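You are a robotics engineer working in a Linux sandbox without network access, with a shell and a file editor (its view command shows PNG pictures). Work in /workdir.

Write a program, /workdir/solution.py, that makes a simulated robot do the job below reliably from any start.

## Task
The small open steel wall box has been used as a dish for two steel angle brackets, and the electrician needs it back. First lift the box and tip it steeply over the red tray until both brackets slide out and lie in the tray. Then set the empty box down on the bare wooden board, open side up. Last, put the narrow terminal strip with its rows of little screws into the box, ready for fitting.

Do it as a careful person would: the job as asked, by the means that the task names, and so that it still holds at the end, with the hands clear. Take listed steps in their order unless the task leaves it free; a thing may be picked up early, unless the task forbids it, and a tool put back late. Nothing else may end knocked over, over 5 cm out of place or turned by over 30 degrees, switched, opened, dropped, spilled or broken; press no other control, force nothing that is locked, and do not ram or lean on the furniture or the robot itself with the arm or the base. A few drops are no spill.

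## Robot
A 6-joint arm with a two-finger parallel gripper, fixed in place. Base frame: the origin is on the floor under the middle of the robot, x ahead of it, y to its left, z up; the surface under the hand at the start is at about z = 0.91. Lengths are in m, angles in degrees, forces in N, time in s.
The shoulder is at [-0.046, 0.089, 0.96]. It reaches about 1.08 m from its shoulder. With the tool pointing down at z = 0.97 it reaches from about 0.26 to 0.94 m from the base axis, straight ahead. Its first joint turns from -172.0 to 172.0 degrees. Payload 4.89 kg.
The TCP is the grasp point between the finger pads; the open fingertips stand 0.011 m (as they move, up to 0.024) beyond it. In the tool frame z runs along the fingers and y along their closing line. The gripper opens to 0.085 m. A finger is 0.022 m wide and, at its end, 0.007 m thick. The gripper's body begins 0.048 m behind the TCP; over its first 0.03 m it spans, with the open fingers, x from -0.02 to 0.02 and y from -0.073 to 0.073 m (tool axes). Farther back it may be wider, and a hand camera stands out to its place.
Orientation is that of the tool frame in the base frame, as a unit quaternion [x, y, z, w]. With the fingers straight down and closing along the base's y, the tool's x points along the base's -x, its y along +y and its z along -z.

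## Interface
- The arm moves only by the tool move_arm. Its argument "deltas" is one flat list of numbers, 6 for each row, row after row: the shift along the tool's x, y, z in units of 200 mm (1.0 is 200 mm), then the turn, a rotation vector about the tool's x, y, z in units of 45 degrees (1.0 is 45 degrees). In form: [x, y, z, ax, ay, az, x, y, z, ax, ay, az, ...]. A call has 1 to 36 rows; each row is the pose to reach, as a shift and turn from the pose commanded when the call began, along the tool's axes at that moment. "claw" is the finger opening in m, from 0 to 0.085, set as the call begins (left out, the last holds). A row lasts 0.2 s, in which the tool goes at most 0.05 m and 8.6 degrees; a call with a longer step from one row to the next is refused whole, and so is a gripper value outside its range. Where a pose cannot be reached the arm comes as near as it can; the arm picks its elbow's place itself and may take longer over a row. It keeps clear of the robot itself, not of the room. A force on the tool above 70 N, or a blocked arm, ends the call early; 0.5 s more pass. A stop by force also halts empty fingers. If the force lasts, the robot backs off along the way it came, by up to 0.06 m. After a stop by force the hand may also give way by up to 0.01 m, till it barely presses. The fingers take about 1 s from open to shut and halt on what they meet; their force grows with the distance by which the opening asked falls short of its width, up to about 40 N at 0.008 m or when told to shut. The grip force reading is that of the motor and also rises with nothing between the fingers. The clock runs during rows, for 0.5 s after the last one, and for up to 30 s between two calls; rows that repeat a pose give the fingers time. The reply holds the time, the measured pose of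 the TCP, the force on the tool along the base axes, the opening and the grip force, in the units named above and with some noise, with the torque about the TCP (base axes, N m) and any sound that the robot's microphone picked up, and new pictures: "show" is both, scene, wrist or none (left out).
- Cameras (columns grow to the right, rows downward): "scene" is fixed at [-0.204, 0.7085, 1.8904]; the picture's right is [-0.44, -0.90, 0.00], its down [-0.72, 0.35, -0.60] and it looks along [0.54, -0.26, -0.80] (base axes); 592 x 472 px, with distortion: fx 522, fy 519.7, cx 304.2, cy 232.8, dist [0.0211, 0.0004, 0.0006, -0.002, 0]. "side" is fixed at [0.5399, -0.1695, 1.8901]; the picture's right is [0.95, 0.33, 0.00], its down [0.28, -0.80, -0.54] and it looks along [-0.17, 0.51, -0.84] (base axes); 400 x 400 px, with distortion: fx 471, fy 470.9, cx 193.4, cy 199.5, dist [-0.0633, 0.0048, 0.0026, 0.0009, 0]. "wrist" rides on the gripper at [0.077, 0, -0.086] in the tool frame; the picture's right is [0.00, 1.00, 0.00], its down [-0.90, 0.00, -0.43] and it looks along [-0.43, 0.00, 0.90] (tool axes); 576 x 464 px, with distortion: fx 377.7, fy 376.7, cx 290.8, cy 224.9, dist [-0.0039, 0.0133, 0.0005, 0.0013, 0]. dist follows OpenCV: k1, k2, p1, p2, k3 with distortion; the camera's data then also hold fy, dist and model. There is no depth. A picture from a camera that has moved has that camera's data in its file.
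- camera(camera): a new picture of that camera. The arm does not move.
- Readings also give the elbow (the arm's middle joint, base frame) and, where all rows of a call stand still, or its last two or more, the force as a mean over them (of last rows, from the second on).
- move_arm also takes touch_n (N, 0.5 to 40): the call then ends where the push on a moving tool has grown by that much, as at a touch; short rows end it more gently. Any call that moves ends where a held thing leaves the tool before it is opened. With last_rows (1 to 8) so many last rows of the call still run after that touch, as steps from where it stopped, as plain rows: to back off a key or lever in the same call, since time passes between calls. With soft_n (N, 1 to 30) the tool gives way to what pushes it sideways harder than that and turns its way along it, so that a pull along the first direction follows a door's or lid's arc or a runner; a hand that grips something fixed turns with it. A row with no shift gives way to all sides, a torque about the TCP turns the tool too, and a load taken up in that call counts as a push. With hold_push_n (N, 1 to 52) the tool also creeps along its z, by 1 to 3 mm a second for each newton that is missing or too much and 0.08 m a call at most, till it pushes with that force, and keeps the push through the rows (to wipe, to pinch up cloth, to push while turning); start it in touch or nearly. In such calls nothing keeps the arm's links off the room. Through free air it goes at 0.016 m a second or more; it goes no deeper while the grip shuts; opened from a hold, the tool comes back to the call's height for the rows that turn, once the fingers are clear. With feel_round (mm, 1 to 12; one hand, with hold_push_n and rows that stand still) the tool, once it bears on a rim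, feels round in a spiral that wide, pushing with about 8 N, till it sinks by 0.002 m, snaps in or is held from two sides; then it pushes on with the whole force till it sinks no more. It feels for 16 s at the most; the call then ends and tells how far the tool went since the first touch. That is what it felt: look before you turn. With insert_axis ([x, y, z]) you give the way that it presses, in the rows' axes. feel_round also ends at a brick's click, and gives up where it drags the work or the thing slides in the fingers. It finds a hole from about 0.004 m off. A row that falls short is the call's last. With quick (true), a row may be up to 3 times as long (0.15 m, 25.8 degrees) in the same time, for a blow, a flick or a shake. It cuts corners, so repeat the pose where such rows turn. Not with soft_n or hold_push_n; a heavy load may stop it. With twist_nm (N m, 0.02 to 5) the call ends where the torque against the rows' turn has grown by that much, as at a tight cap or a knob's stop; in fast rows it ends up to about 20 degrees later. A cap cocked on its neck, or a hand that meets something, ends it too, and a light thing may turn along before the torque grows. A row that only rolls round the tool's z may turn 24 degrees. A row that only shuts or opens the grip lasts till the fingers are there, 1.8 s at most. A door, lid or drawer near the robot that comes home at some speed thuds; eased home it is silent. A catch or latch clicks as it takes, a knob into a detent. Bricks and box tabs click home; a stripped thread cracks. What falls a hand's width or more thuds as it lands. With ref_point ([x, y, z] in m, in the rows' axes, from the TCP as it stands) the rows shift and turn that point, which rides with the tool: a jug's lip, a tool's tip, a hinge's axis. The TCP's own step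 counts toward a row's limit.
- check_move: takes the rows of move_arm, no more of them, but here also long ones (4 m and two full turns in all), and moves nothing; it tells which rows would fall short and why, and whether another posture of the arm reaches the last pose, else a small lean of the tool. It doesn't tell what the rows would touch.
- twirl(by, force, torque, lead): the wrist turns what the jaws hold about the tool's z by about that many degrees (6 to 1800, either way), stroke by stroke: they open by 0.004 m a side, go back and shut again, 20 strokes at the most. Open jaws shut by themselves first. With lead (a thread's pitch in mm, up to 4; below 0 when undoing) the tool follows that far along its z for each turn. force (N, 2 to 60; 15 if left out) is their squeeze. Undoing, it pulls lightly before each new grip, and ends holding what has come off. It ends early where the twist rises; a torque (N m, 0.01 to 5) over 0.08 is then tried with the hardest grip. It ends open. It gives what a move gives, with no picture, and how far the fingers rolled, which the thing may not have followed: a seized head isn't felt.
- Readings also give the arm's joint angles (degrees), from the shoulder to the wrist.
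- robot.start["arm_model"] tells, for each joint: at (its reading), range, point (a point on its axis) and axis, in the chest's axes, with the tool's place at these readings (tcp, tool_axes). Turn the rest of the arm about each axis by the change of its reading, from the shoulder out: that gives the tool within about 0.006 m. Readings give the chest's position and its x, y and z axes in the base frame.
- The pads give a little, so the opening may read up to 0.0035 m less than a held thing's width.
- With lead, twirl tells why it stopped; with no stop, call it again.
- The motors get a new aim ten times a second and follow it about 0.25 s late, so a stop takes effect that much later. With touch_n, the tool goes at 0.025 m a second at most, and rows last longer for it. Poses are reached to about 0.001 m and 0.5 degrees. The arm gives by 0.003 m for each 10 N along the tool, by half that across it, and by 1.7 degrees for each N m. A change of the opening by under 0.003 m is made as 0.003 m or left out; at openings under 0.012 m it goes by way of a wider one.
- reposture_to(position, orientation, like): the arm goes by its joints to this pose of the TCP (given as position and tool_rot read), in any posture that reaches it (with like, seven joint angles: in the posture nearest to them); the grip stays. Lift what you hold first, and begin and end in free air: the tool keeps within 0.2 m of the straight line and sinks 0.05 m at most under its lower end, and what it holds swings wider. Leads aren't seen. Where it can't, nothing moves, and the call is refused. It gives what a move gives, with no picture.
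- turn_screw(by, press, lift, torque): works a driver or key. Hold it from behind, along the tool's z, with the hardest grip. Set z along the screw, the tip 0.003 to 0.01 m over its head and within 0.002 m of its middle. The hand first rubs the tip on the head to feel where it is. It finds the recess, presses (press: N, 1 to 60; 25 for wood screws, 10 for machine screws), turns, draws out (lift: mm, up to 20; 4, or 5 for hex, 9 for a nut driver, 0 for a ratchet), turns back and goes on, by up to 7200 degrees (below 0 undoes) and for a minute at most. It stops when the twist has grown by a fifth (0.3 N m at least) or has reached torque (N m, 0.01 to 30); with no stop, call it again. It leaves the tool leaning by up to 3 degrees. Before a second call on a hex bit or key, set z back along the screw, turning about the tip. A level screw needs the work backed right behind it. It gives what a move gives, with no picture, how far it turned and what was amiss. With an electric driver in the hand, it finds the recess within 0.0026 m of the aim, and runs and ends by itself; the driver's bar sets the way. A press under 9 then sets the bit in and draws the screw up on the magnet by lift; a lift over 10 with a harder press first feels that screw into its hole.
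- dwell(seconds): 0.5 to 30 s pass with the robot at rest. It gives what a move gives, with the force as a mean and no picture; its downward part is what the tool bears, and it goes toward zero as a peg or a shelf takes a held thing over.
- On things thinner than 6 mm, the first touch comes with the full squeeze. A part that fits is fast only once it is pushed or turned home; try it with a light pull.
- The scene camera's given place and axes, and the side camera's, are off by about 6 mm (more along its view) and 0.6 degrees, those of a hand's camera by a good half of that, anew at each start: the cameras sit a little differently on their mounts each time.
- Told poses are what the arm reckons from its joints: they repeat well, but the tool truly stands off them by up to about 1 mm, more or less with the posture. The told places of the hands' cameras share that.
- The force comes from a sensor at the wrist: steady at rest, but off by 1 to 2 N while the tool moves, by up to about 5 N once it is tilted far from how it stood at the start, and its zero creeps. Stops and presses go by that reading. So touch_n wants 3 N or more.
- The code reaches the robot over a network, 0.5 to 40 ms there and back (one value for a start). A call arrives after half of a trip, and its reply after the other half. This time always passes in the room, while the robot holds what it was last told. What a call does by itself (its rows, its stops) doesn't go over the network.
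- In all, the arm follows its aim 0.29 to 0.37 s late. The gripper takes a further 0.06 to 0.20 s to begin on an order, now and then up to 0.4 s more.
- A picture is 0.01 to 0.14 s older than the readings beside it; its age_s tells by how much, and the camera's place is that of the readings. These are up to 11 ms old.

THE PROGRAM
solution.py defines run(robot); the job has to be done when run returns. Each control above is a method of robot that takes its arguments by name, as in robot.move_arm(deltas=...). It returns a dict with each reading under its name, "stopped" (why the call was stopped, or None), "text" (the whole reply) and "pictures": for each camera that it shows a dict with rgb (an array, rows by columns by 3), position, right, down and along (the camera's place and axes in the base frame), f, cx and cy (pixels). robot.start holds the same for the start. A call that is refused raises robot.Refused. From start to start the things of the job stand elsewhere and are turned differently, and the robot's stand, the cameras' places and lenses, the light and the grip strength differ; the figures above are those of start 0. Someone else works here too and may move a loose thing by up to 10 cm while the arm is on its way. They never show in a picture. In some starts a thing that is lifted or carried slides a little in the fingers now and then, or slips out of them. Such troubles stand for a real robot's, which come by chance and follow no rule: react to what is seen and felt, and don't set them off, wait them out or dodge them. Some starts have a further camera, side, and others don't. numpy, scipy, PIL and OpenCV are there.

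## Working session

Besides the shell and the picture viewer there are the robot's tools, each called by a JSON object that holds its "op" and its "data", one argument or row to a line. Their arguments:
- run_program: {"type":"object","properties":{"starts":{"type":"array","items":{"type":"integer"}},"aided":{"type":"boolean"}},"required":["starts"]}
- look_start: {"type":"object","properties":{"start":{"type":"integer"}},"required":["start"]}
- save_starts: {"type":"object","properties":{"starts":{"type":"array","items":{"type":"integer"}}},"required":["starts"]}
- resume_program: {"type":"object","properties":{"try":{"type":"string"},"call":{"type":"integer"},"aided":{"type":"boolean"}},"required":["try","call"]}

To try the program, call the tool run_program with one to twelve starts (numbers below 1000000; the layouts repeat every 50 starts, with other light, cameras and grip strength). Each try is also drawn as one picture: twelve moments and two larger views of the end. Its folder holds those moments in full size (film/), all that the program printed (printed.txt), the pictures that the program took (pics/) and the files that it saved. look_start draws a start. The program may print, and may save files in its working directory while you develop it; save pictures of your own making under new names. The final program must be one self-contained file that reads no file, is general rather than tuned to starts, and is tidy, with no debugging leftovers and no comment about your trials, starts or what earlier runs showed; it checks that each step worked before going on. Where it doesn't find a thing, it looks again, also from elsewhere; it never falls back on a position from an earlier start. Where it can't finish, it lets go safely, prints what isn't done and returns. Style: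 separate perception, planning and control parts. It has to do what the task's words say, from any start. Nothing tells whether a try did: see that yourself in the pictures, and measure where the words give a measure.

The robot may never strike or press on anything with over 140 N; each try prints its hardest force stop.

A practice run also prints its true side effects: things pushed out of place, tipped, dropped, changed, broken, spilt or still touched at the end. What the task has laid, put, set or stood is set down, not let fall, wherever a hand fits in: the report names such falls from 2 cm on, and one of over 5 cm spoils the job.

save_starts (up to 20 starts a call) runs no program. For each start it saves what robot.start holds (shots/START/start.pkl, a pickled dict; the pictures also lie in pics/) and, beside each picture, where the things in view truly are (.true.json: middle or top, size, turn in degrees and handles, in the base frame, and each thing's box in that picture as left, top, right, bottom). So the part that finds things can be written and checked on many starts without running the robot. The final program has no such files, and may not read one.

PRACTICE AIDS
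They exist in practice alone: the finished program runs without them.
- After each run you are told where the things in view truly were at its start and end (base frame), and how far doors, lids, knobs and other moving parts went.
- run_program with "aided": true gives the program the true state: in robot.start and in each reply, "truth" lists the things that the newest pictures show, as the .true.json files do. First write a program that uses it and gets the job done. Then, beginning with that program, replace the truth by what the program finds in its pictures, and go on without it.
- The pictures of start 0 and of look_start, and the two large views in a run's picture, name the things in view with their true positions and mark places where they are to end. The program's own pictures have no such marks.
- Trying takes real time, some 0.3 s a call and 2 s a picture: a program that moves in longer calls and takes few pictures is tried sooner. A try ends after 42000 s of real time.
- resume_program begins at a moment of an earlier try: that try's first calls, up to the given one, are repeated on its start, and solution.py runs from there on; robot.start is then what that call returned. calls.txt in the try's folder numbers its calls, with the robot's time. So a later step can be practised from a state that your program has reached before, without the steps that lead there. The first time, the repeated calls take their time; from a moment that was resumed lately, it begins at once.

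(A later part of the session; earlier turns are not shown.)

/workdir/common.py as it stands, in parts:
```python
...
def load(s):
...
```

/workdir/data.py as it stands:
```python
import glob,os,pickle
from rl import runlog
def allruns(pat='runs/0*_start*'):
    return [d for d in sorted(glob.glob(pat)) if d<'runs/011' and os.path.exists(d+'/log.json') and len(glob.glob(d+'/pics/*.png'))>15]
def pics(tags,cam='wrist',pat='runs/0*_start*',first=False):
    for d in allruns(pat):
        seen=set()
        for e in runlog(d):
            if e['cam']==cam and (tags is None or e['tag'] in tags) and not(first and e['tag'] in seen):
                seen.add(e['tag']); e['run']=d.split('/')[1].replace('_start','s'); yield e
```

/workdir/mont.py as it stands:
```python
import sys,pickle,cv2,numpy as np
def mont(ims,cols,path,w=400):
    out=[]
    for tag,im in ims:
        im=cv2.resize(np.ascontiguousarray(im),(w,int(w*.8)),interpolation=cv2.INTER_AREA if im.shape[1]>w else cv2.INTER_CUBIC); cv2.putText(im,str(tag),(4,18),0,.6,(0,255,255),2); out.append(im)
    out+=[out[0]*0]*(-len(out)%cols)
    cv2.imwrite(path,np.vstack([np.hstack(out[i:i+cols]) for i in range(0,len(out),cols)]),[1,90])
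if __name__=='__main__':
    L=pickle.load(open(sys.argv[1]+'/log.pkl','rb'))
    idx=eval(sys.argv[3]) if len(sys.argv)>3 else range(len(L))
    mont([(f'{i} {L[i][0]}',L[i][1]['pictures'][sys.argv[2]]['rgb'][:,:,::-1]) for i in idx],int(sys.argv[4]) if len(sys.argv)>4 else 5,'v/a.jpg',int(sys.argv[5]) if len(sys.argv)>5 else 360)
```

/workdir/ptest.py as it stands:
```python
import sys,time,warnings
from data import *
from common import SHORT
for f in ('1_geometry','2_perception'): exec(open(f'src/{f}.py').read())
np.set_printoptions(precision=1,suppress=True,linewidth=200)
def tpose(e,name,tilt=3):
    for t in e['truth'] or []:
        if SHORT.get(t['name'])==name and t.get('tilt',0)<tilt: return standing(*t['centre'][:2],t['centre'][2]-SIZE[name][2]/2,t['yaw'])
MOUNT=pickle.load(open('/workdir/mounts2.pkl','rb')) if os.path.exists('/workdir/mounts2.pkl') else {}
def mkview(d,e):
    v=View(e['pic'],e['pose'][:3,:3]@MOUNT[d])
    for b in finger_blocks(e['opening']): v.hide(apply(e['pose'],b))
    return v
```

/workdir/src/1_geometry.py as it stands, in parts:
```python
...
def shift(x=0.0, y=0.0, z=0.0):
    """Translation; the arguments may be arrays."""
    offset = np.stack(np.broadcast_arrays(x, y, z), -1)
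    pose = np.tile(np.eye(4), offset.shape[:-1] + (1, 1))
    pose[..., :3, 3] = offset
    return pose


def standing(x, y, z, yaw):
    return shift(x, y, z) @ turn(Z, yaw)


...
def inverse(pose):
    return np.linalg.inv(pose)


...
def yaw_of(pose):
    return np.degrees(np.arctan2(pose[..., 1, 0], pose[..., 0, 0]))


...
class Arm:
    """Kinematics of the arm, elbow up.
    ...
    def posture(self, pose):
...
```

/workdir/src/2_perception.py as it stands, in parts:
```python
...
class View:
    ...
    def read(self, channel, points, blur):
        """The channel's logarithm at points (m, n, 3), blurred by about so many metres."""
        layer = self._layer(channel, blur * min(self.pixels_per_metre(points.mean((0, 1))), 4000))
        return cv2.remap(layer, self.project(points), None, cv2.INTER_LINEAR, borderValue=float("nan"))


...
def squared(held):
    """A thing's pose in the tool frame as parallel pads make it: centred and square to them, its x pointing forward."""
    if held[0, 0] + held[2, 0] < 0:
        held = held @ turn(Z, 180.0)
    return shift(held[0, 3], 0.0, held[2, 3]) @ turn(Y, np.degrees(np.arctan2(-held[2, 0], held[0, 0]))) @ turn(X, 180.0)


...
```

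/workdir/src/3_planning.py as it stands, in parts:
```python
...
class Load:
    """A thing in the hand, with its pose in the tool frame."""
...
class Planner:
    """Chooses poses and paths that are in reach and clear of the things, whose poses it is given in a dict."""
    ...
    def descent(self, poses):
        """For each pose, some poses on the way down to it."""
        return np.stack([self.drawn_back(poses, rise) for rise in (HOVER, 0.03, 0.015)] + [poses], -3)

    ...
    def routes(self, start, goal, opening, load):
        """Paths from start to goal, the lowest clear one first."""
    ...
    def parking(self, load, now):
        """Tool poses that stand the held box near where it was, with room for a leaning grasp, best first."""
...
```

```bash
cd /workdir; cat src/3_planning.py src/4_control.py
```

```text
# ======================================================================================================================
# Planning
# ======================================================================================================================

LINK_MARGIN = 0.006  # kept round the arm's links on top of any clearance asked for
CEILING = 1.39  # underside of the wall cupboards, which begin this far from the arm's base:
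CEILING_FROM = 0.62
CAMERA_AT = np.array([0.077, 0, -0.086])  # in the tool frame
HOVER = 0.05  # height above a grasp or a release at which the last look is taken


class Load:
    """A thing in the hand, with its pose in the tool frame."""

    def __init__(self, name, pose):
        self.name, self.pose = name, pose

    def balls(self):
        length, width, height = SIZE[self.name]
        radius = 0.003
        rings = [rectangle(length - 2 * radius, width - 2 * radius, z) for z in (radius, height - radius)]
        points = apply(self.pose, np.vstack([along_ring(ring, 0.016) for ring in rings]))
        return np.column_stack([points, np.full(len(points), radius + 0.001)])


def spread_of(things):
    """The corners of all the things."""
    return np.vstack([apply(pose, corners(name)) for name, pose in things.items()])


class Room:
    """Obstacles: the counter, the cupboards over it, the wall behind it and the things as blocks."""

    def __init__(self, things, base, without=(), full_box=False):
        self.base, self.blocks = base, []
        for name, pose in things.items():
            if name in without:
                continue
            if name in ("tray", "box"):
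                self._add_open(name, pose, 0.012 if name == "tray" else 0.002)
            else:
                self._add(pose, SIZE[name])
        if full_box and "box" in things and "box" not in without:
            self._add(things["box"], (0.1, 0.04, 0.044))
        self.normals, self.wall = np.eye(3)[:1], np.inf
        if "board" in things:  # the wall may stand right behind the hindmost thing, turned either way
            self.normals = turn(Z, bearing(things["board"][:3, 3] - base) + np.arange(-30, 31, 7.5))[:, :3, 0]
            self.wall = np.max(spread_of(things) @ self.normals.T, 0)

    def _add(self, pose, size):
        self.blocks.append((inverse(pose @ shift(z=size[2] / 2)), np.array(size) / 2))

    def _add_open(self, name, pose, wall):
        length, width, height = SIZE[name]
        self._add(pose, (length, width, FLOOR))
        for side in (-1, 1):
            self._add(pose @ shift(x=side * (length - wall) / 2), (wall, width, height))
            self._add(pose @ shift(y=side * (width - wall) / 2), (length, wall, height))

    def gap(self, centres, radii, counter=True):
        """Least distance from each set of balls (..., n, 3) to an obstacle."""
        gap = np.maximum(CEILING - centres[..., 2], CEILING_FROM - np.linalg.norm(centres[..., :2] - self.base[:2], axis=-1))
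        if counter:
            gap = np.minimum(gap, centres[..., 2] - COUNTER)
        gap = np.minimum(gap, np.min(self.wall - centres @ self.normals.T, -1))
        for to_block, half in self.blocks:
            out = np.abs(centres @ to_block[:3, :3].T + to_block[:3, 3]) - half
            gap = np.minimum(gap, np.linalg.norm(np.maximum(out, 0), axis=-1) + np.minimum(out.max(-1), 0))
        return np.min(gap - radii, -1)


def shortfall(gap, wanted):
    """Cost of having less clearance than wanted; infinite where there is none."""
    return np.where(gap > 0, (np.maximum(wanted - gap, 0) / wanted) ** 2, np.inf)


def ranked(cost):
    """Indices of the feasible candidates, cheapest first."""
    return [i for i in np.argsort(cost, kind="stable") if np.isfinite(cost[i])]


class Planner:
    """Chooses poses and paths that are in reach and clear of the things, whose poses it is given in a dict."""

    def __init__(self, arm, things):
        self.arm, self.things = arm, things
        self.box_full = True

    def room(self, without=(), **elsewhere):
        return Room({**self.things, **elsewhere}, self.arm.base, without, self.box_full)

    def clearance(self, poses, room, opening, load=None, near_counter=False):
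        """Clearance of arm, hand and load at each tool pose; minus infinity out of reach."""
        flat = poses.reshape(-1, 4, 4)
        gap = np.full(len(flat), -np.inf)
        balls = hand_balls(opening) if load is None else np.vstack([hand_balls(opening), load.balls()])
        reachable = np.flatnonzero(self.arm.reaches(flat))
        for part in np.array_split(reachable, len(reachable) // 500 + 1):
            links, radii = self.arm.link_balls(flat[part])
            of_hand = room.gap(apply(flat[part], balls[:, :3]), balls[:, 3], counter=not near_counter)
            gap[part] = np.minimum(of_hand, room.gap(links, radii + LINK_MARGIN))
        return gap.reshape(poses.shape[:-2])

    def drawn_back(self, pose, rise):
        """The pose raised, and drawn toward the base as far as is needed to stay in reach."""
        flat = pose.reshape(-1, 4, 4)
        inward = self.arm.base[:2] - flat[:, :2, 3]
        inward /= np.linalg.norm(inward, axis=-1, keepdims=True)
        back = np.arange(0, 0.15, 0.004)[:, None]
        tries = shift(back * inward[:, 0], back * inward[:, 1], rise) @ flat
        side = np.sign(self.arm.posture(flat)[:, 5])
        posture = self.arm.posture(tries)
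        over = (np.sign(posture[..., 5]) != side) & (np.abs(posture[..., 5]) > 150)
        posture[..., 5] = np.clip(posture[..., 5] + 360 * side * over, *(self.arm.limits[5] + (0.2, -0.2)))
        tries = self.arm.pose(posture)
        return tries[np.argmax(self.arm.reaches(tries), 0), np.arange(len(flat))].reshape(pose.shape)

    def descent(self, poses):
        """For each pose, some poses on the way down to it."""
        return np.stack([self.drawn_back(poses, rise) for rise in (HOVER, 0.03, 0.015)] + [poses], -3)

    def between(self, start, goal, count=24):
        """Poses on the straight line between the two poses' postures."""
        return self.arm.pose(np.linspace(self.arm.posture(start), self.arm.posture(goal), count))

    def spills(self, poses, load):
        """Whether these tool poses tilt a full box too far."""
        full = self.box_full and load is not None and load.name == "box"
        return tilt_of(poses @ load.pose) > 22 if full else np.zeros(poses.shape[:-2], bool)

    def routes(self, start, goal, opening, load):
        """Paths from start to goal, the lowest clear one first."""
        room = self.room(without=[load.name] if load else [])
        paths = [self.between(start, goal, 48)]
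        for top in max(start[2, 3], goal[2, 3]) + np.array([0.0, 0.025, 0.055, 0.095, 0.135]):
            a, b = (self.drawn_back(pose, top - pose[2, 3]) for pose in (start, goal))
            paths.append(np.vstack([self.between(start, a, 8), self.between(a, b, 32), self.between(b, goal, 8)]))
        costs = []
        for path in paths:
            gap = self.clearance(path, room, opening, load)
            gap = gap[np.argmax(np.isfinite(gap)):]  # the start itself may lie just outside the limits
            clear = np.all(gap > min(0.003, gap[0] - 0.001, gap[-1] - 0.001)) and not self.spills(path[12:], load).any()
            ramp = np.linspace(-0.002, 0.15, len(gap))
            wanted = np.minimum(0.025 if load else 0.015, np.minimum(gap[0] + ramp, gap[-1] + ramp[::-1]))
            costs.append(max(np.max(wanted - gap), 0.0) if clear else np.inf)
        return [paths[i] for i in ranked(costs)]

    def lookouts(self, heading):
        """High poses near the base, clear of anything on the counter, that scan it from the heading outward."""
        near, far = (0.33, 0.40, -30.0), (0.40, 0.28, -55.0)
        poses = []
        for i, veer in enumerate((0, 20, -20, -42, 42, 64, -64)):
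            for reach, rise, pitch in (near, far)[::-1 if i % 2 else 1]:
                poses.append(self.arm.pose(np.array([heading + veer - 12, reach, rise, pitch, 90.0, 170.0])))
        return [pose for pose in poses if self.arm.reaches(pose)]

    def sweep(self, heading, start):
        """Points that cover the counter in front of the wall, in the order of their distance from start."""
        reach, veer = grid((0.56, 0.74, 0.92), np.arange(-45, 46, 18))
        points = (standing(*self.arm.base[:2], COUNTER, heading + veer) @ shift(reach))[:, :3, 3]
        room = self.room()
        points = points[np.min(room.wall - points @ room.normals.T, -1) > -0.1]
        return points[np.argsort(np.linalg.norm(points - start, axis=1))]

    def views(self, target, now, distance, load=None):
        """Tool poses from which the hand's camera sees the target past the fingers and any load, best first."""
        held = load.name if load else None
        beside = (-0.48, 0.48) if held == "box" else (0.0,)
        veer, lean, scale, aside = grid(np.arange(-40, 41, 10), (20, 30, 40, 50), (1, 1.15, 1.3, 0.85), beside)
        poses = turn(Z, bearing(target - self.arm.base) + veer) @ leaning(lean)
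        sight = np.column_stack(np.broadcast_arrays(-0.18 if held == "strip" else -0.36, aside, 0.93))
        reach = CAMERA_AT + distance * scale[:, None] * sight
        poses[:, :3, 3] = target - np.einsum("nij,nj->ni", poses[:, :3, :3], reach)
        gap = self.clearance(poses, self.room(without=[held]), WIDE_OPEN, load)
        spin = np.abs(self.arm.posture(poses)[:, 5] - self.arm.posture(now)[5])
        cost = 2 * shortfall(gap - 0.015, 0.03) + 2 * np.abs(scale - 1) + np.abs(lean - 28) / 60 + np.abs(veer) / 150
        return [poses[i] for i in ranked(np.where(self.spills(poses, load), np.inf, cost + spin / 200))]

    # ---- the box

    def box_grasps(self, box, leans):
        """Grasps across the box's width as (pose, opening), best first. A leaning hand leaves the box's mouth free."""
        box = outward(box, self.arm.base)
        lean, back, depth = grid(leans, (0.04, 0.03, 0.02, 0.01), (0.027, 0.022, 0.017))
        dip = fingertip(SIZE["box"][1]) * np.cos(np.radians(lean)) + 0.011 * np.sin(np.radians(lean))
        height = SIZE["box"][2] - depth + dip
        poses = self.arm.eased(box @ shift(-back, 0, height) @ leaning(lean))
        room = self.room(without=["box"], box=box)
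        gap = self.clearance(self.descent(poses), room, WIDE_OPEN).min(1)
        cost = 2 * shortfall(gap - 0.001, 0.008) + np.abs(lean - leans[0]) / 20
        cost += np.abs(back - 0.03) * 20 + (0.027 - depth) * 80
        return [(poses[i], WIDE_OPEN) for i in ranked(cost)]

    def parking(self, load, now):
        """Tool poses that stand the held box near where it was, with room for a leaning grasp, best first."""
        x, y, yaw = grid(np.arange(-0.24, 0.241, 0.015), np.arange(-0.24, 0.241, 0.015), (-15, 0, 15))
        centre = self.things["box"][:3, 3]
        spots = standing(centre[0] + x, centre[1] + y, COUNTER, bearing(centre - self.arm.base) + yaw)
        hull = cv2.convexHull(spread_of(self.things)[:, :2].astype(np.float32))
        on_counter = np.array([cv2.pointPolygonTest(hull, tuple(map(float, s[:2, 3])), True) > 0.03 for s in spots])
        room = self.room(without=["box"])
        regrasp = self.arm.eased(spots @ shift(-0.03, 0, 0.025) @ leaning(45.0))
        gap = self.clearance(regrasp, room, WIDE_OPEN, near_counter=True)
        poses = spots @ inverse(load.pose)
        gap = np.minimum(gap, self.clearance(poses, room, WIDE_OPEN, load, near_counter=True))
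        stays_level = np.abs(self.arm.posture(poses)[:, 5] - self.arm.posture(now)[5]) < 150
        cost = 3 * shortfall(gap, 0.015) + 10 * np.hypot(x, y) + np.abs(yaw) / 100
        return [poses[i] for i in ranked(np.where(on_counter & stays_level, cost, np.inf))]

    def pours(self, load, now, tilt):
        """Paths that roll the level box over the tray till its far end hangs down, then tip it on, best first.

        Each is a pair of pose arrays: the roll and the tip. The roll leads away from the last joint's nearer stop.
        """
        side = np.sign(self.arm.posture(now)[5])
        tray = self.things["tray"]
        hand = inverse(load.pose)
        lean = np.degrees(np.arctan2(hand[0, 2], -hand[2, 2]))
        rolled, tipped = np.linspace(0, 1, 13), np.linspace(0, 1, 9)
        roll = np.concatenate([rolled, np.ones(9)])
        sunk = np.concatenate([np.zeros(13), np.minimum(1, 3 * tipped)])
        leans = np.concatenate([lean + (92 - 2 * lean) * rolled, 92 - lean + (tilt - 92) * np.maximum(0, 1.5 * tipped - 0.5)])
        options = grid(np.arange(-45, 46, 7.5), (0.04, 0.025, 0.01, -0.01, -0.03), (0.046, 0.056, 0.068, 0.085))
        veer, ahead, height = (a[:, None] for a in options)
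        heading = bearing(tray[:3, 3] - self.arm.base) + veer
        poses = turn(Z, heading) @ leaning(leans) @ turn(Z, -side * 180 * roll)
        box = poses @ load.pose
        length, _, depth = SIZE["box"]
        spout = np.outer(np.sin(roll * np.pi / 2), (length / 2, 0, depth))
        spout = np.einsum("cnij,nj->cni", box[..., :3, :3], spout) + box[..., :3, 3]
        lowest = apply(box, corners("box"))[..., 2].min(-1)
        above = np.maximum(height, SIZE["tray"][2] + 0.018)
        forward = ahead - 0.04 * (1 - sunk) * np.where(ahead < 0.04, 1, 0.5)
        poses[..., 0, 3] = tray[0, 3] + forward * np.cos(np.radians(heading)) - spout[..., 0]
        poses[..., 1, 3] = tray[1, 3] + forward * np.sin(np.radians(heading)) - spout[..., 1]
        poses[..., 2, 3] = tray[2, 3] + above + (height - above) * sunk - lowest
        gap = self.clearance(poses, self.room(without=["box"]), SIZE["box"][1], load).min(1)
        last_joint = self.arm.posture(poses)[..., 5]
        steady = (np.abs(np.diff(last_joint, axis=1)).max(1) < 45) & (last_joint[:, 0] * side > 0)
        veer, ahead, height = options
        # The brackets run out toward the hand: there has to be tray on that side of the spout.
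        direction = np.abs(turn(Z, heading[:, 0] - yaw_of(tray))[:, :2, 0]) + 1e-6
        run = ahead + np.min((SIZE["tray"][:2] / 2 - 0.008) / direction, 1)
        cost = 3 * shortfall(gap - 0.002, 0.012) + 4 * shortfall(run - 0.06, 0.08) + 25 * height + np.abs(veer) / 200
        return [(poses[i, :13], poses[i, 12:]) for i in ranked(np.where(steady, cost, np.inf))]

    def box_places(self, load):
        """Tool poses that stand the box squarely on the board where the strip can still be laid in, best first."""
        board = self.things["board"]
        heading = bearing(board[:3, 3] - self.arm.base)
        square = wrap(yaw_of(board) - heading, 180)
        veers = np.concatenate([np.arange(-90, 91, 4), [square, square - 180 * np.sign(square)]])
        veer, near = grid(veers, np.arange(0, 0.031, 0.003))
        centre = board @ shift(z=SIZE["board"][2])
        inward = -near * np.array([np.cos(np.radians(heading)), np.sin(np.radians(heading))])[:, None]
        spots = standing(centre[0, 3] + inward[0], centre[1, 3] + inward[1], centre[2, 3], heading + veer)
        poses = spots @ inverse(load.pose)
        room = self.room(without=["box", "board"])
        gap = self.clearance(self.descent(poses), room, WIDE_OPEN, load).min(1)
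        half = SIZE["box"][:2] / 2
        sole = np.column_stack([*grid(np.linspace(-half[0], half[0], 23), np.linspace(-half[1], half[1], 13)), np.zeros(299)])
        over = np.abs(apply(inverse(centre) @ spots, sole)[..., :2]) - SIZE["board"][:2] / 2 + 0.004
        overhang = np.mean(np.clip(over.max(-1) / 0.006, 0, 1), -1)
        lay = spots[:, None] @ shift(-0.016, 0, FLOOR + 0.027) @ leaning(np.array([25.0, 35.0, 45.0, 50.0]))
        lay_gap = self.clearance(lay, room, 0.03).max(1)
        cost = 0.5 * shortfall(gap - 0.001, 0.007) + shortfall(lay_gap, 0.008) + 4 * overhang + 40 * near
        cost += np.abs(veer) / 600 + np.abs(wrap(veer - square, 180)) / 300
        return [poses[i] for i in ranked(cost)]

    # ---- the strip

    def strip_places(self, load):
        """Tool poses that lay the held strip along the middle of the box's floor, best first, and their costs."""
        end, askew, near = grid((0, 180), (0, -3, 3, -6, 6, -10, 10), (0, 0.004, 0.008))
        poses = self.things["box"] @ turn(Z, end) @ standing(-near, 0, FLOOR, askew) @ inverse(load.pose)
        room = self.room(without=["strip"])
        room.blocks = [block for block in room.blocks if block[1][2] > FLOOR / 2]
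        gap = self.clearance(self.descent(poses), room, SIZE["strip"][1] + 0.007).min(1)
        cost = shortfall(gap, 0.008) + np.abs(askew) / 10 + 60 * near
        return [(poses[i], cost[i]) for i in ranked(cost)]

    def strip_grasps(self, strip):
        """Grasps across the strip with which it can also be laid in the box, as (pose, opening), best first."""
        room = self.room(without=["strip"])
        room.blocks = [block for block in room.blocks if block[1][2] > FLOOR / 2]
        found = []
        for lean, ahead in itertools.product((25.0, 35.0, 45.0, 50.0, 10.0), (0, -0.01, 0.01, -0.02, 0.02, -0.03, 0.03)):
            tip, sine, cosine = fingertip(SIZE["strip"][1]), np.sin(np.radians(lean)), np.cos(np.radians(lean))
            hold = shift(ahead - tip * sine + 0.011 * cosine, 0, 0.0025 + tip * cosine + 0.011 * sine) @ leaning(lean)
            places = self.strip_places(Load("strip", inverse(hold)))
            if not places:
                continue
            poses = self.arm.eased(strip @ turn(Z, np.array([0.0, 180.0])) @ hold)
            for opening in (0.044, 0.036, 0.03):
                gap = self.clearance(self.descent(poses), room, opening, near_counter=True).min(1)
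                spin = np.abs(self.arm.posture(poses)[:, 5] - self.arm.posture(places[0][0])[5])
                cost = places[0][1] + 2 * shortfall(gap, 0.01) + spin / 900 + abs(lean - 30) / 100
                cost += (ahead / 0.025) ** 2 + (0.044 - opening) * 40
                found += [(cost[i], poses[i], opening) for i in ranked(cost)]
        return [item[1:] for item in sorted(found, key=lambda item: item[0])]


# ======================================================================================================================
# Control
# ======================================================================================================================


class Dropped(Failure):
    """The held thing has left the fingers, at about this pose."""

    def __init__(self, name, pose):
        super().__init__(f"the {name} slipped out of the fingers")
        self.name, self.pose = name, pose


class Blocked(Failure):
    """A move did not get to its end."""


class Hand:
    """Moves the tool along paths of poses and works the gripper."""

    MAX_ROWS = 36

    def __init__(self, robot):
        self.robot = robot
        self.reply = robot.start
        self.aim = self.pose  # the commanded pose, from which a call's rows count
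        self.load = None

    @property
    def pose(self):
        pose = shift(*self.reply["position"])
        pose[:3, :3] = Rotation.from_quat(self.reply["tool_rot"]).as_matrix()
        return pose

    @property
    def opening(self):
        return self.reply["opening"]

    def holds(self, name):
        """Whether the shut fingers stand as far apart as the named thing is thick, whichever way up it lies."""
        return SIZE[name][1] - 0.0085 < self.opening < SIZE[name][1] + 0.005

    def _deltas(self, poses):
        local = inverse(self.aim) @ poses
        turns = Rotation.from_matrix(local[:, :3, :3]).as_rotvec(degrees=True)
        for i in range(1, len(turns)):  # carries on past half a turn instead of jumping back
            if np.linalg.norm(turns[i] - turns[i - 1]) > 180:
                turns[i] *= 1 - 360 / np.linalg.norm(turns[i])
        return np.column_stack([local[:, :3, 3] / 0.2, turns / 45]).ravel().tolist()

    def _rows(self, path, step, angle):
        """The path from the commanded pose on, cut into even rows."""
        path = np.vstack([self.aim[None], path])
        length, turned = apart(path[:-1], path[1:])
        way = np.concatenate([[0], np.cumsum(np.maximum(length / step, turned / angle) + 1e-6)])
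        at = np.interp(np.linspace(0, way[-1], int(np.ceil(way[-1])) + 1)[1:], way, np.arange(len(path)))
        index = np.minimum(at.astype(int), len(path) - 2)
        share = (at - index)[:, None]
        a, b = path[index], path[index + 1]
        start = Rotation.from_matrix(a[:, :3, :3])
        swing = (start.inv() * Rotation.from_matrix(b[:, :3, :3])).as_rotvec()
        rows = shift(*(a[:, :3, 3] + share * (b - a)[:, :3, 3]).T)
        rows[:, :3, :3] = (start * Rotation.from_rotvec(share * swing)).as_matrix()
        return rows

    def can_follow(self, path):
        """Asks the robot whether it gets along the path without meeting its limits or itself."""
        rows = self._rows(path, 0.04, 12.0)
        rows = rows[np.unique(np.linspace(0, len(rows) - 1, self.MAX_ROWS).round().astype(int))]
        try:
            return "fall short" not in self.robot.check_move(deltas=self._deltas(rows))["text"]
        except self.robot.Refused:
            return True

    def _call(self, rows, **options):
        """One call of move_arm; tells whether it got to its last row."""
        self.reply = self.robot.move_arm(deltas=self._deltas(rows), **options)
        stop = self.reply["stopped"] or ""
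        distance, angle = apart(self.pose, rows[-1])
        arrived = not stop and distance < 0.004 and angle < 2
        self.aim = rows[-1] if arrived else self.pose
        if "lies on the row's line" in stop:
            self.aim[:3, :3] = rows[np.argmin(apart(rows, self.aim)[0]), :3, :3]
        if self.load and ("left the tool" in stop or not self.holds(self.load.name)):
            load, self.load = self.load, None
            raise Dropped(load.name, self.pose @ load.pose)
        return arrived

    def follow(self, path, step=0.03, angle=6.0):
        """Goes along a path through free air."""
        rows = self._rows(np.reshape(path, (-1, 4, 4)), step, angle)
        for part in np.array_split(rows, -(-len(rows) // self.MAX_ROWS)):
            if not self._call(part):
                raise Blocked(f"the arm stopped short: {self.reply['stopped'] or 'out of reach'}")

    def feel(self, path, step=0.004, force=4.0):
        """Goes slowly along a short path; tells whether it ended at a touch."""
        rows = self._rows(np.reshape(path, (-1, 4, 4)), step, 2.0)
        for part in np.array_split(rows, -(-len(rows) // self.MAX_ROWS)):
            if not self._call(part, touch_n=force):
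                return True
        return False

    def grip(self, opening):
        """Sets the fingers and waits till they are there."""
        travel = abs(self.opening - opening)
        if travel > 0.002:
            self._call(np.array([self.aim] * (3 + int(travel / 0.017))), claw=float(opening))

    def wait(self, seconds):
        self._call(np.array([self.aim] * round(seconds / 0.2)))

    def picture(self):
        return self.robot.camera(camera="wrist")["pictures"]["wrist"]
```

```bash
cd /workdir; cat src/5_job.py; cat devtail.py; cat lib.py judge.py
```

```text
# ======================================================================================================================
# The job
# ======================================================================================================================

VIEWING_DISTANCE = {"box": 0.27, "tray": 0.35, "board": 0.29, "strip": 0.26}
TRIES = 5  # of one approach
SETBACKS = 8  # in the whole job


class NoWay(Failure):
    """None of the planned moves can be made."""


def has_moved(before, after):
    distance, angle = apart(before, after)
    return distance > 0.005 or angle > 4


class Job:
    """The steps of the job, each with its checks, built from looking, picking and putting."""

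    def __init__(self, robot):
        self.things = {}
        self.arm, self.hand, self.eyes = Arm(robot.start), Hand(robot), Eyes(self.things)
        self.planner = Planner(self.arm, self.things)
        self.heading = bearing(View(robot.start["pictures"]["scene"]).gaze(COUNTER) - self.arm.base)
        self.view = None  # the newest one

    # ---- moving and looking

    def go(self, plans, path_of=np.array):
        """Goes to the beginning of the first plan whose path the arm can follow, and gives that plan."""
        for plan in plans[:25]:
            path = path_of(plan).reshape(-1, 4, 4)
            for route in self.planner.routes(self.hand.aim, path[0], self.hand.opening, self.hand.load)[:3]:
                if self.hand.can_follow(np.vstack([route, path])):
                    self.hand.follow(route)
                    return plan
        raise NoWay("there is no clear way for the arm")

    def look(self):
        """Takes a picture, and measures in it how the load now lies in the fingers."""
        tool, load = self.hand.pose, self.hand.load
        self.view = self.eyes.view(self.hand.picture(), tool, self.hand.opening)
        if load:
            held = self.eyes.in_hand(self.view, load.name, tool, load.pose)
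            if held is not None:
                load.pose = squared(held)
            self.view.hide(apply(tool @ load.pose, corners(load.name) * 1.05))

    def look_from(self, poses):
        """Takes a picture from the first of the poses that the arm can get to; tells whether there was one."""
        try:
            self.go(poses)
        except NoWay:
            return False
        if not self.hand.load:
            self.hand.grip(WIDE_OPEN)
        self.look()
        return True

    def look_at(self, point, distance):
        distance *= 1.3 if self.hand.load else 1.0
        return self.look_from(self.planner.views(point, self.hand.aim, distance, self.hand.load))

    def sees(self, name):
        """Whether the newest picture shows where the thing is. Past a load, a part of it in its place will do."""
        return self.eyes.find(self.view, name) or (self.hand.load is not None and self.eyes.confirm(self.view, name))

    def survey(self):
        """Scans the counter from high up until it knows roughly where everything is."""
        for lookout in self.planner.lookouts(self.heading):
            missing = [name for name in LEAST_SHARE if name not in self.things]
            if missing and self.look_from([lookout]):
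                for name in missing:
                    self.eyes.find(self.view, name, roughly=True)

    def inspect(self, name):
        """Looks at a thing's place, if need be from several distances; tells whether its pose is now known."""
        for farther in (1.0, 1.35, 0.85):
            if self.look_at(self.things[name][:3, 3], farther * VIEWING_DISTANCE[name]):
                if self.sees(name):
                    return True
                self.eyes.find(self.view, name, roughly=True)
        return False

    def locate(self, name):
        """Takes a close look at a thing. Where it is not, searches the counter from near, then from high up."""
        if name in self.things and self.inspect(name):
            return
        points = self.planner.sweep(self.heading, self.things.get(name, self.hand.aim)[:3, 3]) if "board" in self.things else []
        near = (self.look_at(point, 0.3) for point in points)
        high = (self.look_from([lookout]) for lookout in self.planner.lookouts(self.heading))
        for looked in itertools.chain(near, high):
            if looked and self.eyes.find(self.view, name, roughly=True) and self.inspect(name):
                return
        raise Failure(f"the {name} is nowhere to be seen")

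    # ---- picking and putting

    def pick(self, name, grasps_for):
        """Takes a located thing with the best of the grasps that the function gives for its pose, and lifts it."""
        for _ in range(TRIES):
            planned = self.things[name]
            grasps = grasps_for(planned)
            if not grasps:
                raise Failure(f"there is no room for the hand at the {name}")
            self.hand.grip(grasps[0][1])
            grasp, opening = self.go(grasps, lambda plan: self.planner.descent(plan[0]))
            self.hand.grip(opening)
            self.look()
            if not self.sees(name):
                self.locate(name)
            elif not has_moved(planned, self.things[name]):
                if self.close_on(name, self.arm.eased(self.things[name] @ inverse(planned) @ grasp)):
                    return
        raise Failure(f"the fingers did not get hold of the {name}")

    def close_on(self, name, grasp):
        """From over the grasp goes down, shuts the fingers if the thing is between them, and rises again."""
        descent, opening = self.planner.descent(grasp), self.hand.opening
        if not self.hand.feel(descent):
            self.look()
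            expected = squared(inverse(self.hand.pose) @ self.things[name])
            held = self.eyes.in_hand(self.view, name, self.hand.pose, expected)
            if held is not None and apart(held, expected)[0] < 0.009:
                self.hand.grip(0.0)
                if self.hand.holds(name):
                    self.hand.load = Load(name, expected)
                    self.hand.follow(self.planner.drawn_back(grasp, HOVER + 0.02), step=0.015)
                    return True
                self.hand.grip(opening)
        self.hand.follow(descent[0], step=0.015)
        return False

    def carry(self, plans_for, path_of, target, located=False):
        """Brings the load to the beginning of the best plan, until it and the target are where that plan has them."""
        load = self.hand.load
        for _ in range(TRIES):
            held, there = load.pose, self.things.get(target)
            plan = self.go(plans_for(load), path_of)
            self.look()
            if target and not (self.sees(target) or located):
                self.locate(target)
                located = True
            elif not has_moved(held, load.pose) and not (target and has_moved(there, self.things[target])):
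                return plan
        raise Failure(f"the {load.name} does not stay put in the fingers")

    def put(self, places_for, bearer=None, located=False):
        """Sets the load down by touch at the best of the tool poses that the function gives for it, and lets go."""
        load = self.hand.load
        place = self.carry(places_for, self.planner.descent, bearer, located)
        descent, below = self.planner.descent(place), shift(z=-0.012) @ place
        touched = self.hand.feel(np.vstack([descent[:3], below[None]]), step=0.003)
        if touched and self.hand.pose[2, 3] > place[2, 3] + 0.003:  # a jolt can pass for a touch
            touched = self.hand.feel(below, step=0.002)
        if touched and self.hand.pose[2, 3] < place[2, 3] + 0.012:
            self.let_go()
        self.hand.follow([pose for pose in descent[2::-1] if pose[2, 3] > self.hand.pose[2, 3] - 0.01], step=0.012)
        if self.hand.load:
            raise Failure(f"the {load.name} did not come to rest at the height expected")

    def let_go(self):
        load, self.hand.load = self.hand.load, None
        self.expect(load.name, self.hand.pose @ load.pose)
        self.hand.grip(min(self.hand.opening + (0.008 if load.name == "strip" else 0.02), WIDE_OPEN))

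    def expect(self, name, pose):
        """Takes it, until it is seen, that a thing has come to rest under this pose."""
        self.things[name] = standing(*pose[:2, 3], self.eyes.bearer(name, pose)[1], yaw_of(pose))

    def take_box(self):
        """Takes the box with a leaning hand; where there is no room for that, stands it at a freer place first."""
        self.locate("box")
        if not self.planner.box_grasps(self.things["box"], (45.0,)):
            self.pick("box", lambda box: self.planner.box_grasps(box, (25.0, 15.0, 5.0)))
            self.put(lambda load: self.planner.parking(load, self.hand.aim))
            self.locate("box")
        self.pick("box", lambda box: self.planner.box_grasps(box, (45.0,)))

    # ---- the steps

    def empty_box(self):
        if not self.hand.load:
            self.locate("board")
            self.locate("tray")
            self.take_box()
        for tilt in (118.0, 135.0, 150.0):
            roll, tip = self.carry(lambda load: self.planner.pours(load, self.hand.aim, tilt), np.vstack, "tray")
            self.hand.follow(roll, step=0.02)
            self.hand.follow(tip, step=0.008, angle=2.0)
            self.hand.wait(0.6)
            self.hand.follow(np.vstack([tip[::-1], roll[::-1]]), step=0.02)
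            self.look()
            if looks_empty(self.view.unmasked(), self.hand.pose @ self.hand.load.pose):
                self.planner.box_full = False
                return
        raise Failure("the brackets did not come out of the box")

    def stand_box(self):
        if not self.hand.load:
            self.take_box()
        self.locate("board")
        self.put(self.planner.box_places, "board", located=True)
        self.check_box()

    def check_box(self):
        self.locate("box")
        if not lies_within(self.things["box"], self.things["board"], "board", margin=0.015):
            raise Failure("the box does not stand on the board")

    def lay_strip(self):
        if not self.hand.load:
            self.locate("strip")
            self.pick("strip", self.planner.strip_grasps)
        self.put(lambda load: [pose for pose, _ in self.planner.strip_places(load)], "box")
        self.check_box()
        if not self.sees("strip"):
            self.locate("strip")
        if self.eyes.bearer("strip", self.things["strip"])[0] != "box":
            raise Failure("the strip does not lie in the box")

    def check_tray(self):
        self.locate("tray")
        print("brackets", count_brackets(self.view, self.things["tray"]))

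    def stand_clear(self):
        """Sets down what is still in the hand, where it was taken if possible, and moves the hand up and away."""
        if self.hand.load:
            try:
                self.put(lambda load: [self.things[load.name] @ turn(Z, end) @ inverse(load.pose) for end in (0.0, 180.0)])
            except Failure:
                if self.hand.load:
                    self.hand.feel(shift(z=COUNTER - self.hand.aim[2, 3]) @ self.hand.aim)
                    self.let_go()
        self.go([self.planner.drawn_back(self.hand.aim, rise) for rise in (0.06, 0.03, 0.0)])

    def run(self):
        undone = [
            ("tip the brackets into the tray", self.empty_box),
            ("stand the box on the board", self.stand_box),
            ("lay the strip in the box", self.lay_strip),
            ("make sure of the brackets in the tray", self.check_tray),
        ]
        self.survey()
        setbacks = 0
        while undone and setbacks < SETBACKS:
            what, step = undone[0]
            try:
                step()
                undone.pop(0)
            except Failure as failure:
                print(f"Setback while trying to {what}: {failure}.")
                setbacks += 1
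                if isinstance(failure, Dropped):
                    self.expect(failure.name, failure.pose)
        if undone:
            print("Not done:", "; ".join(what for what, _ in undone))
            self.stand_clear()


def run(robot):
    Job(robot).run()


import json as _json, sys as _sys, time as _time, traceback as _tb
class _Logged:
    def __init__(s,r):
        s.r=r; s.start=r.start; s.Refused=r.Refused; s.n=0; s.log=[]; s.f=open('trace.txt','w'); s.t=_time.process_time(); s.note('start',r.start,{},'')
    def note(s,name,rep,kw,tag):
        if name=='check_move':
            if 'fall short' in rep['text']: s.f.write(f"#{s.n} {tag} CHECK {rep['text'][:200]!r}\n")
        elif name=='camera': s.f.write(f"#{s.n} {tag} picture\n")
        else: s.f.write(f"#{s.n} {tag} t={rep.get('clock')} cpu={_time.process_time()-s.t:.0f} p={rep.get('position')} op={rep.get('opening')} F={rep.get('force')} { {k:v for k,v in kw.items() if k!='deltas'} or ''} {(rep.get('stopped') or '')[:60]} {rep.get('sound','')}\n")
        s.f.flush()
        s.log.append(dict(n=s.n,tag=tag,name=name,rep={k:v for k,v in rep.items() if k!='pictures'},cams=list(rep.get('pictures') or {})))
        _json.dump(s.log,open('log.json','w'))
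    def __getattr__(s,name):
        def f(**kw):
            tag='/'.join(x.name for x in _tb.extract_stack() if hasattr(Job,x.name) and x.name not in('run','look','look_from','__init__'))
            rep=getattr(s.r,name)(**kw); s.n+=1; s.note(name,rep,kw,tag); return rep
        return f
def run(robot):
    R=_Logged(robot); np.set_printoptions(precision=4,suppress=True,linewidth=200)
    def traced(cls,meth,show):
        orig=getattr(cls,meth)
        def f(*a,**k):
            r=orig(*a,**k); R.f.write('     '+meth+' '+show(r,*a,**k)+'\n'); return r
        setattr(cls,meth,f)
    P=lambda p:'None' if p is None else f"{p[:3,3]} yaw {yaw_of(p):.1f} tilt {tilt_of(p):.1f}"
    traced(Eyes,'find',lambda r,s,v,n,roughly=False:f"{n} {'rough ' if roughly else ''}{s.looks[n]+' '+P(s.things[n]) if r else 'no'}")
    traced(Eyes,'confirm',lambda r,s,v,n:f"{n} {r}")
    traced(Eyes,'in_hand',lambda r,s,v,n,t,h:f"{n} {'None' if r is None else ((inverse(h)@r)[:3,3]*1000).round(1).tolist()+[round(float(apart(h,squared(r))[1]),1)]}")
    Job(R).run()
exec(open('/workdir/ptest.py').read())
from mont import mont
ims=[]
def draw(v,pat,p,crop=110):
    K=3; im=cv2.resize(np.clip(v.picture['rgb'][:,:,::-1]*1.3,0,255).astype(np.uint8),None,fx=K,fy=K,interpolation=cv2.INTER_CUBIC)
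    im[cv2.resize(v.hidden,None,fx=K,fy=K)>0,0]=160
    for P,c in((pat.high,(0,255,0)),(pat.low,(255,0,255))):
        for uv in (v.project(apply(p,P))+.5)*K: cv2.circle(im,tuple(uv.astype(int).tolist()),2,c,-1)
    c=((v.project(p[:3,3]))*K).astype(int); h=crop*K; w=int(h*1.25); im=cv2.copyMakeBorder(im,h,h,w,w,0); return im[max(c[1],0):c[1]+2*h,max(c[0],0):c[0]+2*w]
def get(d,n): return [e for e in runlog(d) if e['n']==n][0]

def views(d):
    E=Eyes({})
    for e in runlog(d):
        if e['cam']=='wrist' and e['n']>0: yield e,E.view(e['pic'],e['pose'],e['opening'])
"""summary of traces: python judge.py 013"""
import sys,glob,re
for d in sorted(glob.glob(f'runs/{sys.argv[1]}_*')):
    t=open(d+'/trace.txt').read().split('\n'); odd=[]; tag=''
    for l in t:
        if l.startswith('#'): tag=' '.join(l.split()[:2])
        if 'CHECK' in l or 'in_hand' in l and 'None' in l or 'confirm' in l and 'False' in l or 'left the' in l or 'blocked' in l: odd.append(tag+':'+(l.strip()[:28] if l[0]!='#' else 'CHECK' if 'CHECK' in l else 'STOP'))
        m=re.search(r'in_hand (\w+) \[(.*)\]',l)
        if m and (max(abs(float(x)) for x in m[2].split(',')[:3])>5 or float(m[2].split(',')[3])>6): odd.append(tag.split()[0]+f' slid {m[1]} [{m[2]}]')
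        if re.search(r'find \w+ no',l) and 'locate' in tag: odd.append(tag.split()[0]+l[4:])
    print(d[9:],'; '.join(odd)[:900])
```

```bash
cd /workdir; cut -c1-210 runs/014_start163/trace.txt | head -90; ls runs/014_start163; cat ptest.py; cat common.py; cat t11.py
```

```text
#0  t=0.0 cpu=0 p=[0.1249, 0.4732, 1.2302] op=0.0852 F=[0.0, 0.0, 0.0]   
#2 survey/go t=4.5 cpu=0 p=[0.1926, 0.538, 1.2013] op=0.0852 F=[-0.3, -0.7, 1.3]   
#3 survey picture
     find tray rough tray [0.3383 0.7237 0.91  ] yaw 55.0 tilt 0.0
     find board rough no
     find tin rough no
     find box rough box [0.4722 0.6255 0.91  ] yaw 44.8 tilt 0.0
     find strip rough no
#5 survey/go t=8.7 cpu=3 p=[0.2472, 0.6421, 1.1831] op=0.0852 F=[-0.4, -1.6, 1.5]   
#6 survey picture
     find board rough board [0.6902 0.8426 0.91  ] yaw 91.8 tilt 0.0
     find tin rough no
     find strip rough no
#8 survey/go t=13.4 cpu=5 p=[0.0163, 0.6673, 1.183] op=0.0852 F=[-0.5, -1.4, 1.1]   
#9 survey picture
     find tin rough no
     find strip rough no
#11 survey/go t=17.2 cpu=7 p=[0.0003, 0.5507, 1.2004] op=0.0852 F=[-0.4, -0.9, 0.5]   
#12 survey picture
     find tin rough no
     find strip rough no
#14 survey/go t=22.7 cpu=9 p=[0.3683, 0.4604, 1.2004] op=0.0852 F=[-0.5, -1.1, 1.2]   
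#15 survey picture
     find tin rough no
     find strip rough no
#17 survey/go t=26.6 cpu=11 p=[0.4559, 0.5395, 1.1833] op=0.0852 F=[-0.2, -1.6, 2.0]   
#18 survey picture
     find tin rough tin [0.7045 0.5918 0.91  ] yaw 44.9 tilt 0.0
     find strip rough no
#20 survey/go t=31.2 cpu=13 p=[0.6296, 0.3523, 1.1833] op=0.0852 F=[0.3, -1.5, 2.7]   
#21 survey picture
     find strip rough no
#23 survey/go t=34.8 cpu=15 p=[0.5181, 0.3115, 1.2006] op=0.0852 F=[0.1, -0.3, 1.5]   
#24 survey picture
     find strip rough strip [0.7336 0.498  0.91  ] yaw 65.0 tilt 0.0
#26 empty_box/locate/inspect/look_at/go t=40.8 cpu=17 p=[0.6285, 0.7614, 1.0109] op=0.0852 F=[0.0, -1.5, 2.2]   
#27 empty_box/locate/inspect/look_at picture
     find board board [0.6937 0.8452 0.91  ] yaw 91.8 tilt 0.0
#29 empty_box/locate/inspect/look_at/go t=44.3 cpu=17 p=[0.2964, 0.6156, 1.1247] op=0.0852 F=[0.2, -1.2, 1.3]   
#30 empty_box/locate/inspect/look_at picture
     find tray tray [0.3376 0.724  0.91  ] yaw 54.4 tilt 0.0
#32 empty_box/take_box/locate/inspect/look_at/go t=46.4 cpu=18 p=[0.4368, 0.5713, 1.063] op=0.0852 F=[-0.4, -1.3, 1.8]   
#33 empty_box/take_box/locate/inspect/look_at picture
     find box box [0.4749 0.6271 0.91  ] yaw 44.6 tilt 0.0
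#35 empty_box/take_box/pick/go t=53.1 cpu=18 p=[0.4538, 0.5961, 1.0265] op=0.0852 F=[-0.8, -0.6, 0.7]   
#36 empty_box/take_box/pick/go t=59.6 cpu=18 p=[0.4671, 0.6205, 0.9932] op=0.0852 F=[-0.2, -0.6, 1.1]   
#37 empty_box/take_box/pick picture
     find box box [0.4758 0.6285 0.91  ] yaw 44.7 tilt 0.0
#38 empty_box/take_box/pick/close_on t=63.0 cpu=18 p=[0.4688, 0.6216, 0.943] op=0.0852 F=[-0.7, -0.5, 1.2] {'touch_n': 4.0}  
#39 empty_box/take_box/pick/close_on picture
     in_hand box [17.9, 1.4, -2.8, 0.4]
#40 empty_box/take_box/pick/close_on t=64.8 cpu=18 p=[0.4679, 0.6221, 0.993] op=0.0852 F=[-0.4, -0.5, 1.0]   
#42 empty_box/take_box/pick/go t=65.8 cpu=18 p=[0.468, 0.6221, 0.9932] op=0.0852 F=[-0.3, -1.1, 0.4]   
#43 empty_box/take_box/pick picture
     find box box [0.4755 0.6287 0.91  ] yaw 44.7 tilt 0.0
#44 empty_box/take_box/pick/close_on t=69.2 cpu=19 p=[0.4684, 0.6219, 0.9433] op=0.0852 F=[-0.2, -0.7, 1.3] {'touch_n': 4.0}  
#45 empty_box/take_box/pick/close_on picture
     in_hand box [-1.2, -0.9, -2.5, 0.3]
#46 empty_box/take_box/pick/close_on t=72.2 cpu=19 p=[0.4684, 0.6217, 0.9435] op=0.0732 F=[-0.8, -1.2, 1.2] {'claw': 0.0}  
#47 empty_box/take_box/pick/close_on t=73.9 cpu=19 p=[0.4685, 0.622, 1.013] op=0.0723 F=[-0.2, -0.7, -1.2]   
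#48 stand_clear/put/carry/go CHECK 'would fall short: row 2 (row 2: joint 6 at its end (1 is at the shoulder); short by 0.017 m and 3.0 degrees; no clear posture reaches the last pose from here; it does with th
#49 stand_clear/put/carry/go CHECK 'would fall short: row 2 (row 2: joint 6 at its end (1 is at the shoulder); short by 0.018 m and 3.0 degrees; no clear posture reaches the last pose from here; it does with th
#50 stand_clear/put/carry/go CHECK 'would fall short: row 4 (row 4: joint 6 at its end (1 is at the shoulder); short by 0.015 m and 3.0 degrees; no clear posture reaches the last pose from here; it does with th
#52 stand_clear/put/carry/go t=86.1 cpu=24 p=[0.4824, 0.636, 0.9931] op=0.0723 F=[-0.4, 0.4, -2.0]   
#53 stand_clear/put/carry picture
     in_hand box [1.2, 2.9, -3.9, 0.5]
#54 stand_clear/put t=90.8 cpu=24 p=[0.4822, 0.6361, 0.9436] op=0.0723 F=[-0.3, 0.2, -2.7] {'touch_n': 4.0} stopped in row 19: the force on the tool changed by as much  
#55 stand_clear/put/let_go t=92.5 cpu=24 p=[0.4822, 0.6361, 0.9435] op=0.0852 F=[-0.5, 0.2, -0.5] {'claw': 0.085}  
#56 stand_clear/put t=94.2 cpu=24 p=[0.4829, 0.6353, 0.9934] op=0.0852 F=[-0.7, -0.5, -1.2]   
#58 stand_clear/go t=95.5 cpu=24 p=[0.4827, 0.6353, 1.0534] op=0.0852 F=[-0.9, -0.2, -0.8]   
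calls.txt
film
film.png
log.json
pics
printed.txt
solution.py
trace.txt
import sys,time,warnings
from data import *
from common import SHORT
for f in ('1_geometry','2_perception'): exec(open(f'src/{f}.py').read())
np.set_printoptions(precision=1,suppress=True,linewidth=200)
def tpose(e,name,tilt=3):
    for t in e['truth'] or []:
        if SHORT.get(t['name'])==name and t.get('tilt',0)<tilt: return standing(*t['centre'][:2],t['centre'][2]-SIZE[name][2]/2,t['yaw'])
MOUNT=pickle.load(open('/workdir/mounts2.pkl','rb')) if os.path.exists('/workdir/mounts2.pkl') else {}
def mkview(d,e):
    v=View(e['pic'],e['pose'][:3,:3]@MOUNT[d])
    for b in finger_blocks(e['opening']): v.hide(apply(e['pose'],b))
    return v
import pickle,json,glob,os,numpy as np
SHORT={'double back box':'box','bare skirting sample':'board','angle bracket':'brk','terminal strip':'strip','odds tray':'tray','tin of flux':'tin'}
def load(s):
    d=pickle.load(open(f'/workdir/shots/{s}/start.pkl','rb'))
    th={}
    for f in glob.glob(f'/workdir/shots/{s}/pics/*.true.json'):
        cam=f.split('_')[-1].split('.')[0]
        for t in json.load(open(f))['things']:
            k=(t['name'],tuple(t['centre']))
            th.setdefault(k,dict(t,cams={}))['cams'][cam]=t.get('box')
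    out={}
    for k in sorted(th):
        n=SHORT.get(k[0],k[0])
        if n=='brk': out.setdefault('brk',[]).append(th[k])
        else: out[n]=th[k]
    return d,out
def starts(): return sorted(map(int,os.listdir('/workdir/shots')))
def proj(c,P):
    d=P-c['position']
    x=d@c['right'];y=d@c['down'];z=d@c['along']
    x=x/z;y=y/z
    k1,k2,p1,p2,k3=c['dist'];r2=x*x+y*y
    g=1+k1*r2+k2*r2*r2+k3*r2**3
    xd=x*g+2*p1*x*y+p2*(r2+2*x*x);yd=y*g+p1*(r2+2*y*y)+2*p2*x*y
    return np.stack([c['f']*xd+c['cx'],c['fy']*yd+c['cy']],-1),z
from common import load
import numpy as np
for f in ('1_geometry','2_perception','3_planning'): exec(open(f'src/{f}.py').read())
np.set_printoptions(precision=3,suppress=True,linewidth=200)
st,t=load(22); arm=Arm(st); T={}; P=Planner(arm,T); h=bearing(View(st['pictures']['scene']).gaze(COUNTER)-arm.base)
L=P.lookouts(h); print(P.clearance(np.array(L),P.room(),.085)); print([l[:3,3] for l in L[:2]]); print(arm.link_balls(L[1])[0][:,2].max(),arm.link_balls(L[0])[0])
```

```bash
cd /workdir; cat > t15.py <<'E'
from common import load
import numpy as np, json
for f in ('1_geometry','2_perception','3_planning'): exec(open(f'src/{f}.py').read())
np.set_printoptions(precision=3,suppress=True,linewidth=200)
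L=json.load(open('runs/014_start163/log.json')); arm=Arm(L[0]['rep'])
T=dict(board=standing(0.6937,0.8452,.91,91.8),tray=standing(0.3376,0.724,.91,54.4),box=standing(0.4755,0.6287,.91,44.7),tin=standing(0.7045,0.5918,.91,44.9),strip=standing(0.7336,0.498,.91,65))
P=Planner(arm,T)
def pose(r):
    p=shift(*r['position']); p[:3,:3]=Rotation.from_quat(r['tool_rot']).as_matrix(); return p
g=pose(L[46]['rep']); now=pose(L[47]['rep'])
print(arm.posture(g),arm.posture(now),arm.limits)
ld=Load('box',squared(inverse(g)@T['box']))
print(ld.pose)
c=P.parking(ld,now); print(len(c))
for p in c[:25]: print((p@ld.pose)[:3,3],yaw_of(p@ld.pose),arm.posture(p),len(P.routes(now,P.descent(p)[0],0.072,ld)))
E
python t15.py; grep -n "CHECK" runs/014_start163/trace.txt | cut -c1-400
```

```text
[  46.469    0.574    0.192  -14.795   90.422 -173.67 ] [  46.462    0.574    0.262  -14.694   90.37  -173.67 ] [[-112.   85.]
 [ -92.  109.]
 [   9.  154.]
 [ -63.  270.]
 [  20.  160.]
 [-174.  174.]]
[[ 0.967 -0.     0.256  0.001]
 [ 0.    -1.    -0.     0.   ]
 [ 0.256  0.    -0.967  0.035]
 [ 0.     0.     0.     1.   ]]
0
61:#48 stand_clear/put/carry/go CHECK 'would fall short: row 2 (row 2: joint 6 at its end (1 is at the shoulder); short by 0.017 m and 3.0 degrees; no clear posture reaches the last pose from here; it does with the tool turned by [15.0, 0.'
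62:#49 stand_clear/put/carry/go CHECK 'would fall short: row 2 (row 2: joint 6 at its end (1 is at the shoulder); short by 0.018 m and 3.0 degrees; no clear posture reaches the last pose from here; it does with the tool turned by [15.0, 0.'
63:#50 stand_clear/put/carry/go CHECK 'would fall short: row 4 (row 4: joint 6 at its end (1 is at the shoulder); short by 0.015 m and 3.0 degrees; no clear posture reaches the last pose from here; it does with the tool turned by [15.0, 0.'
```

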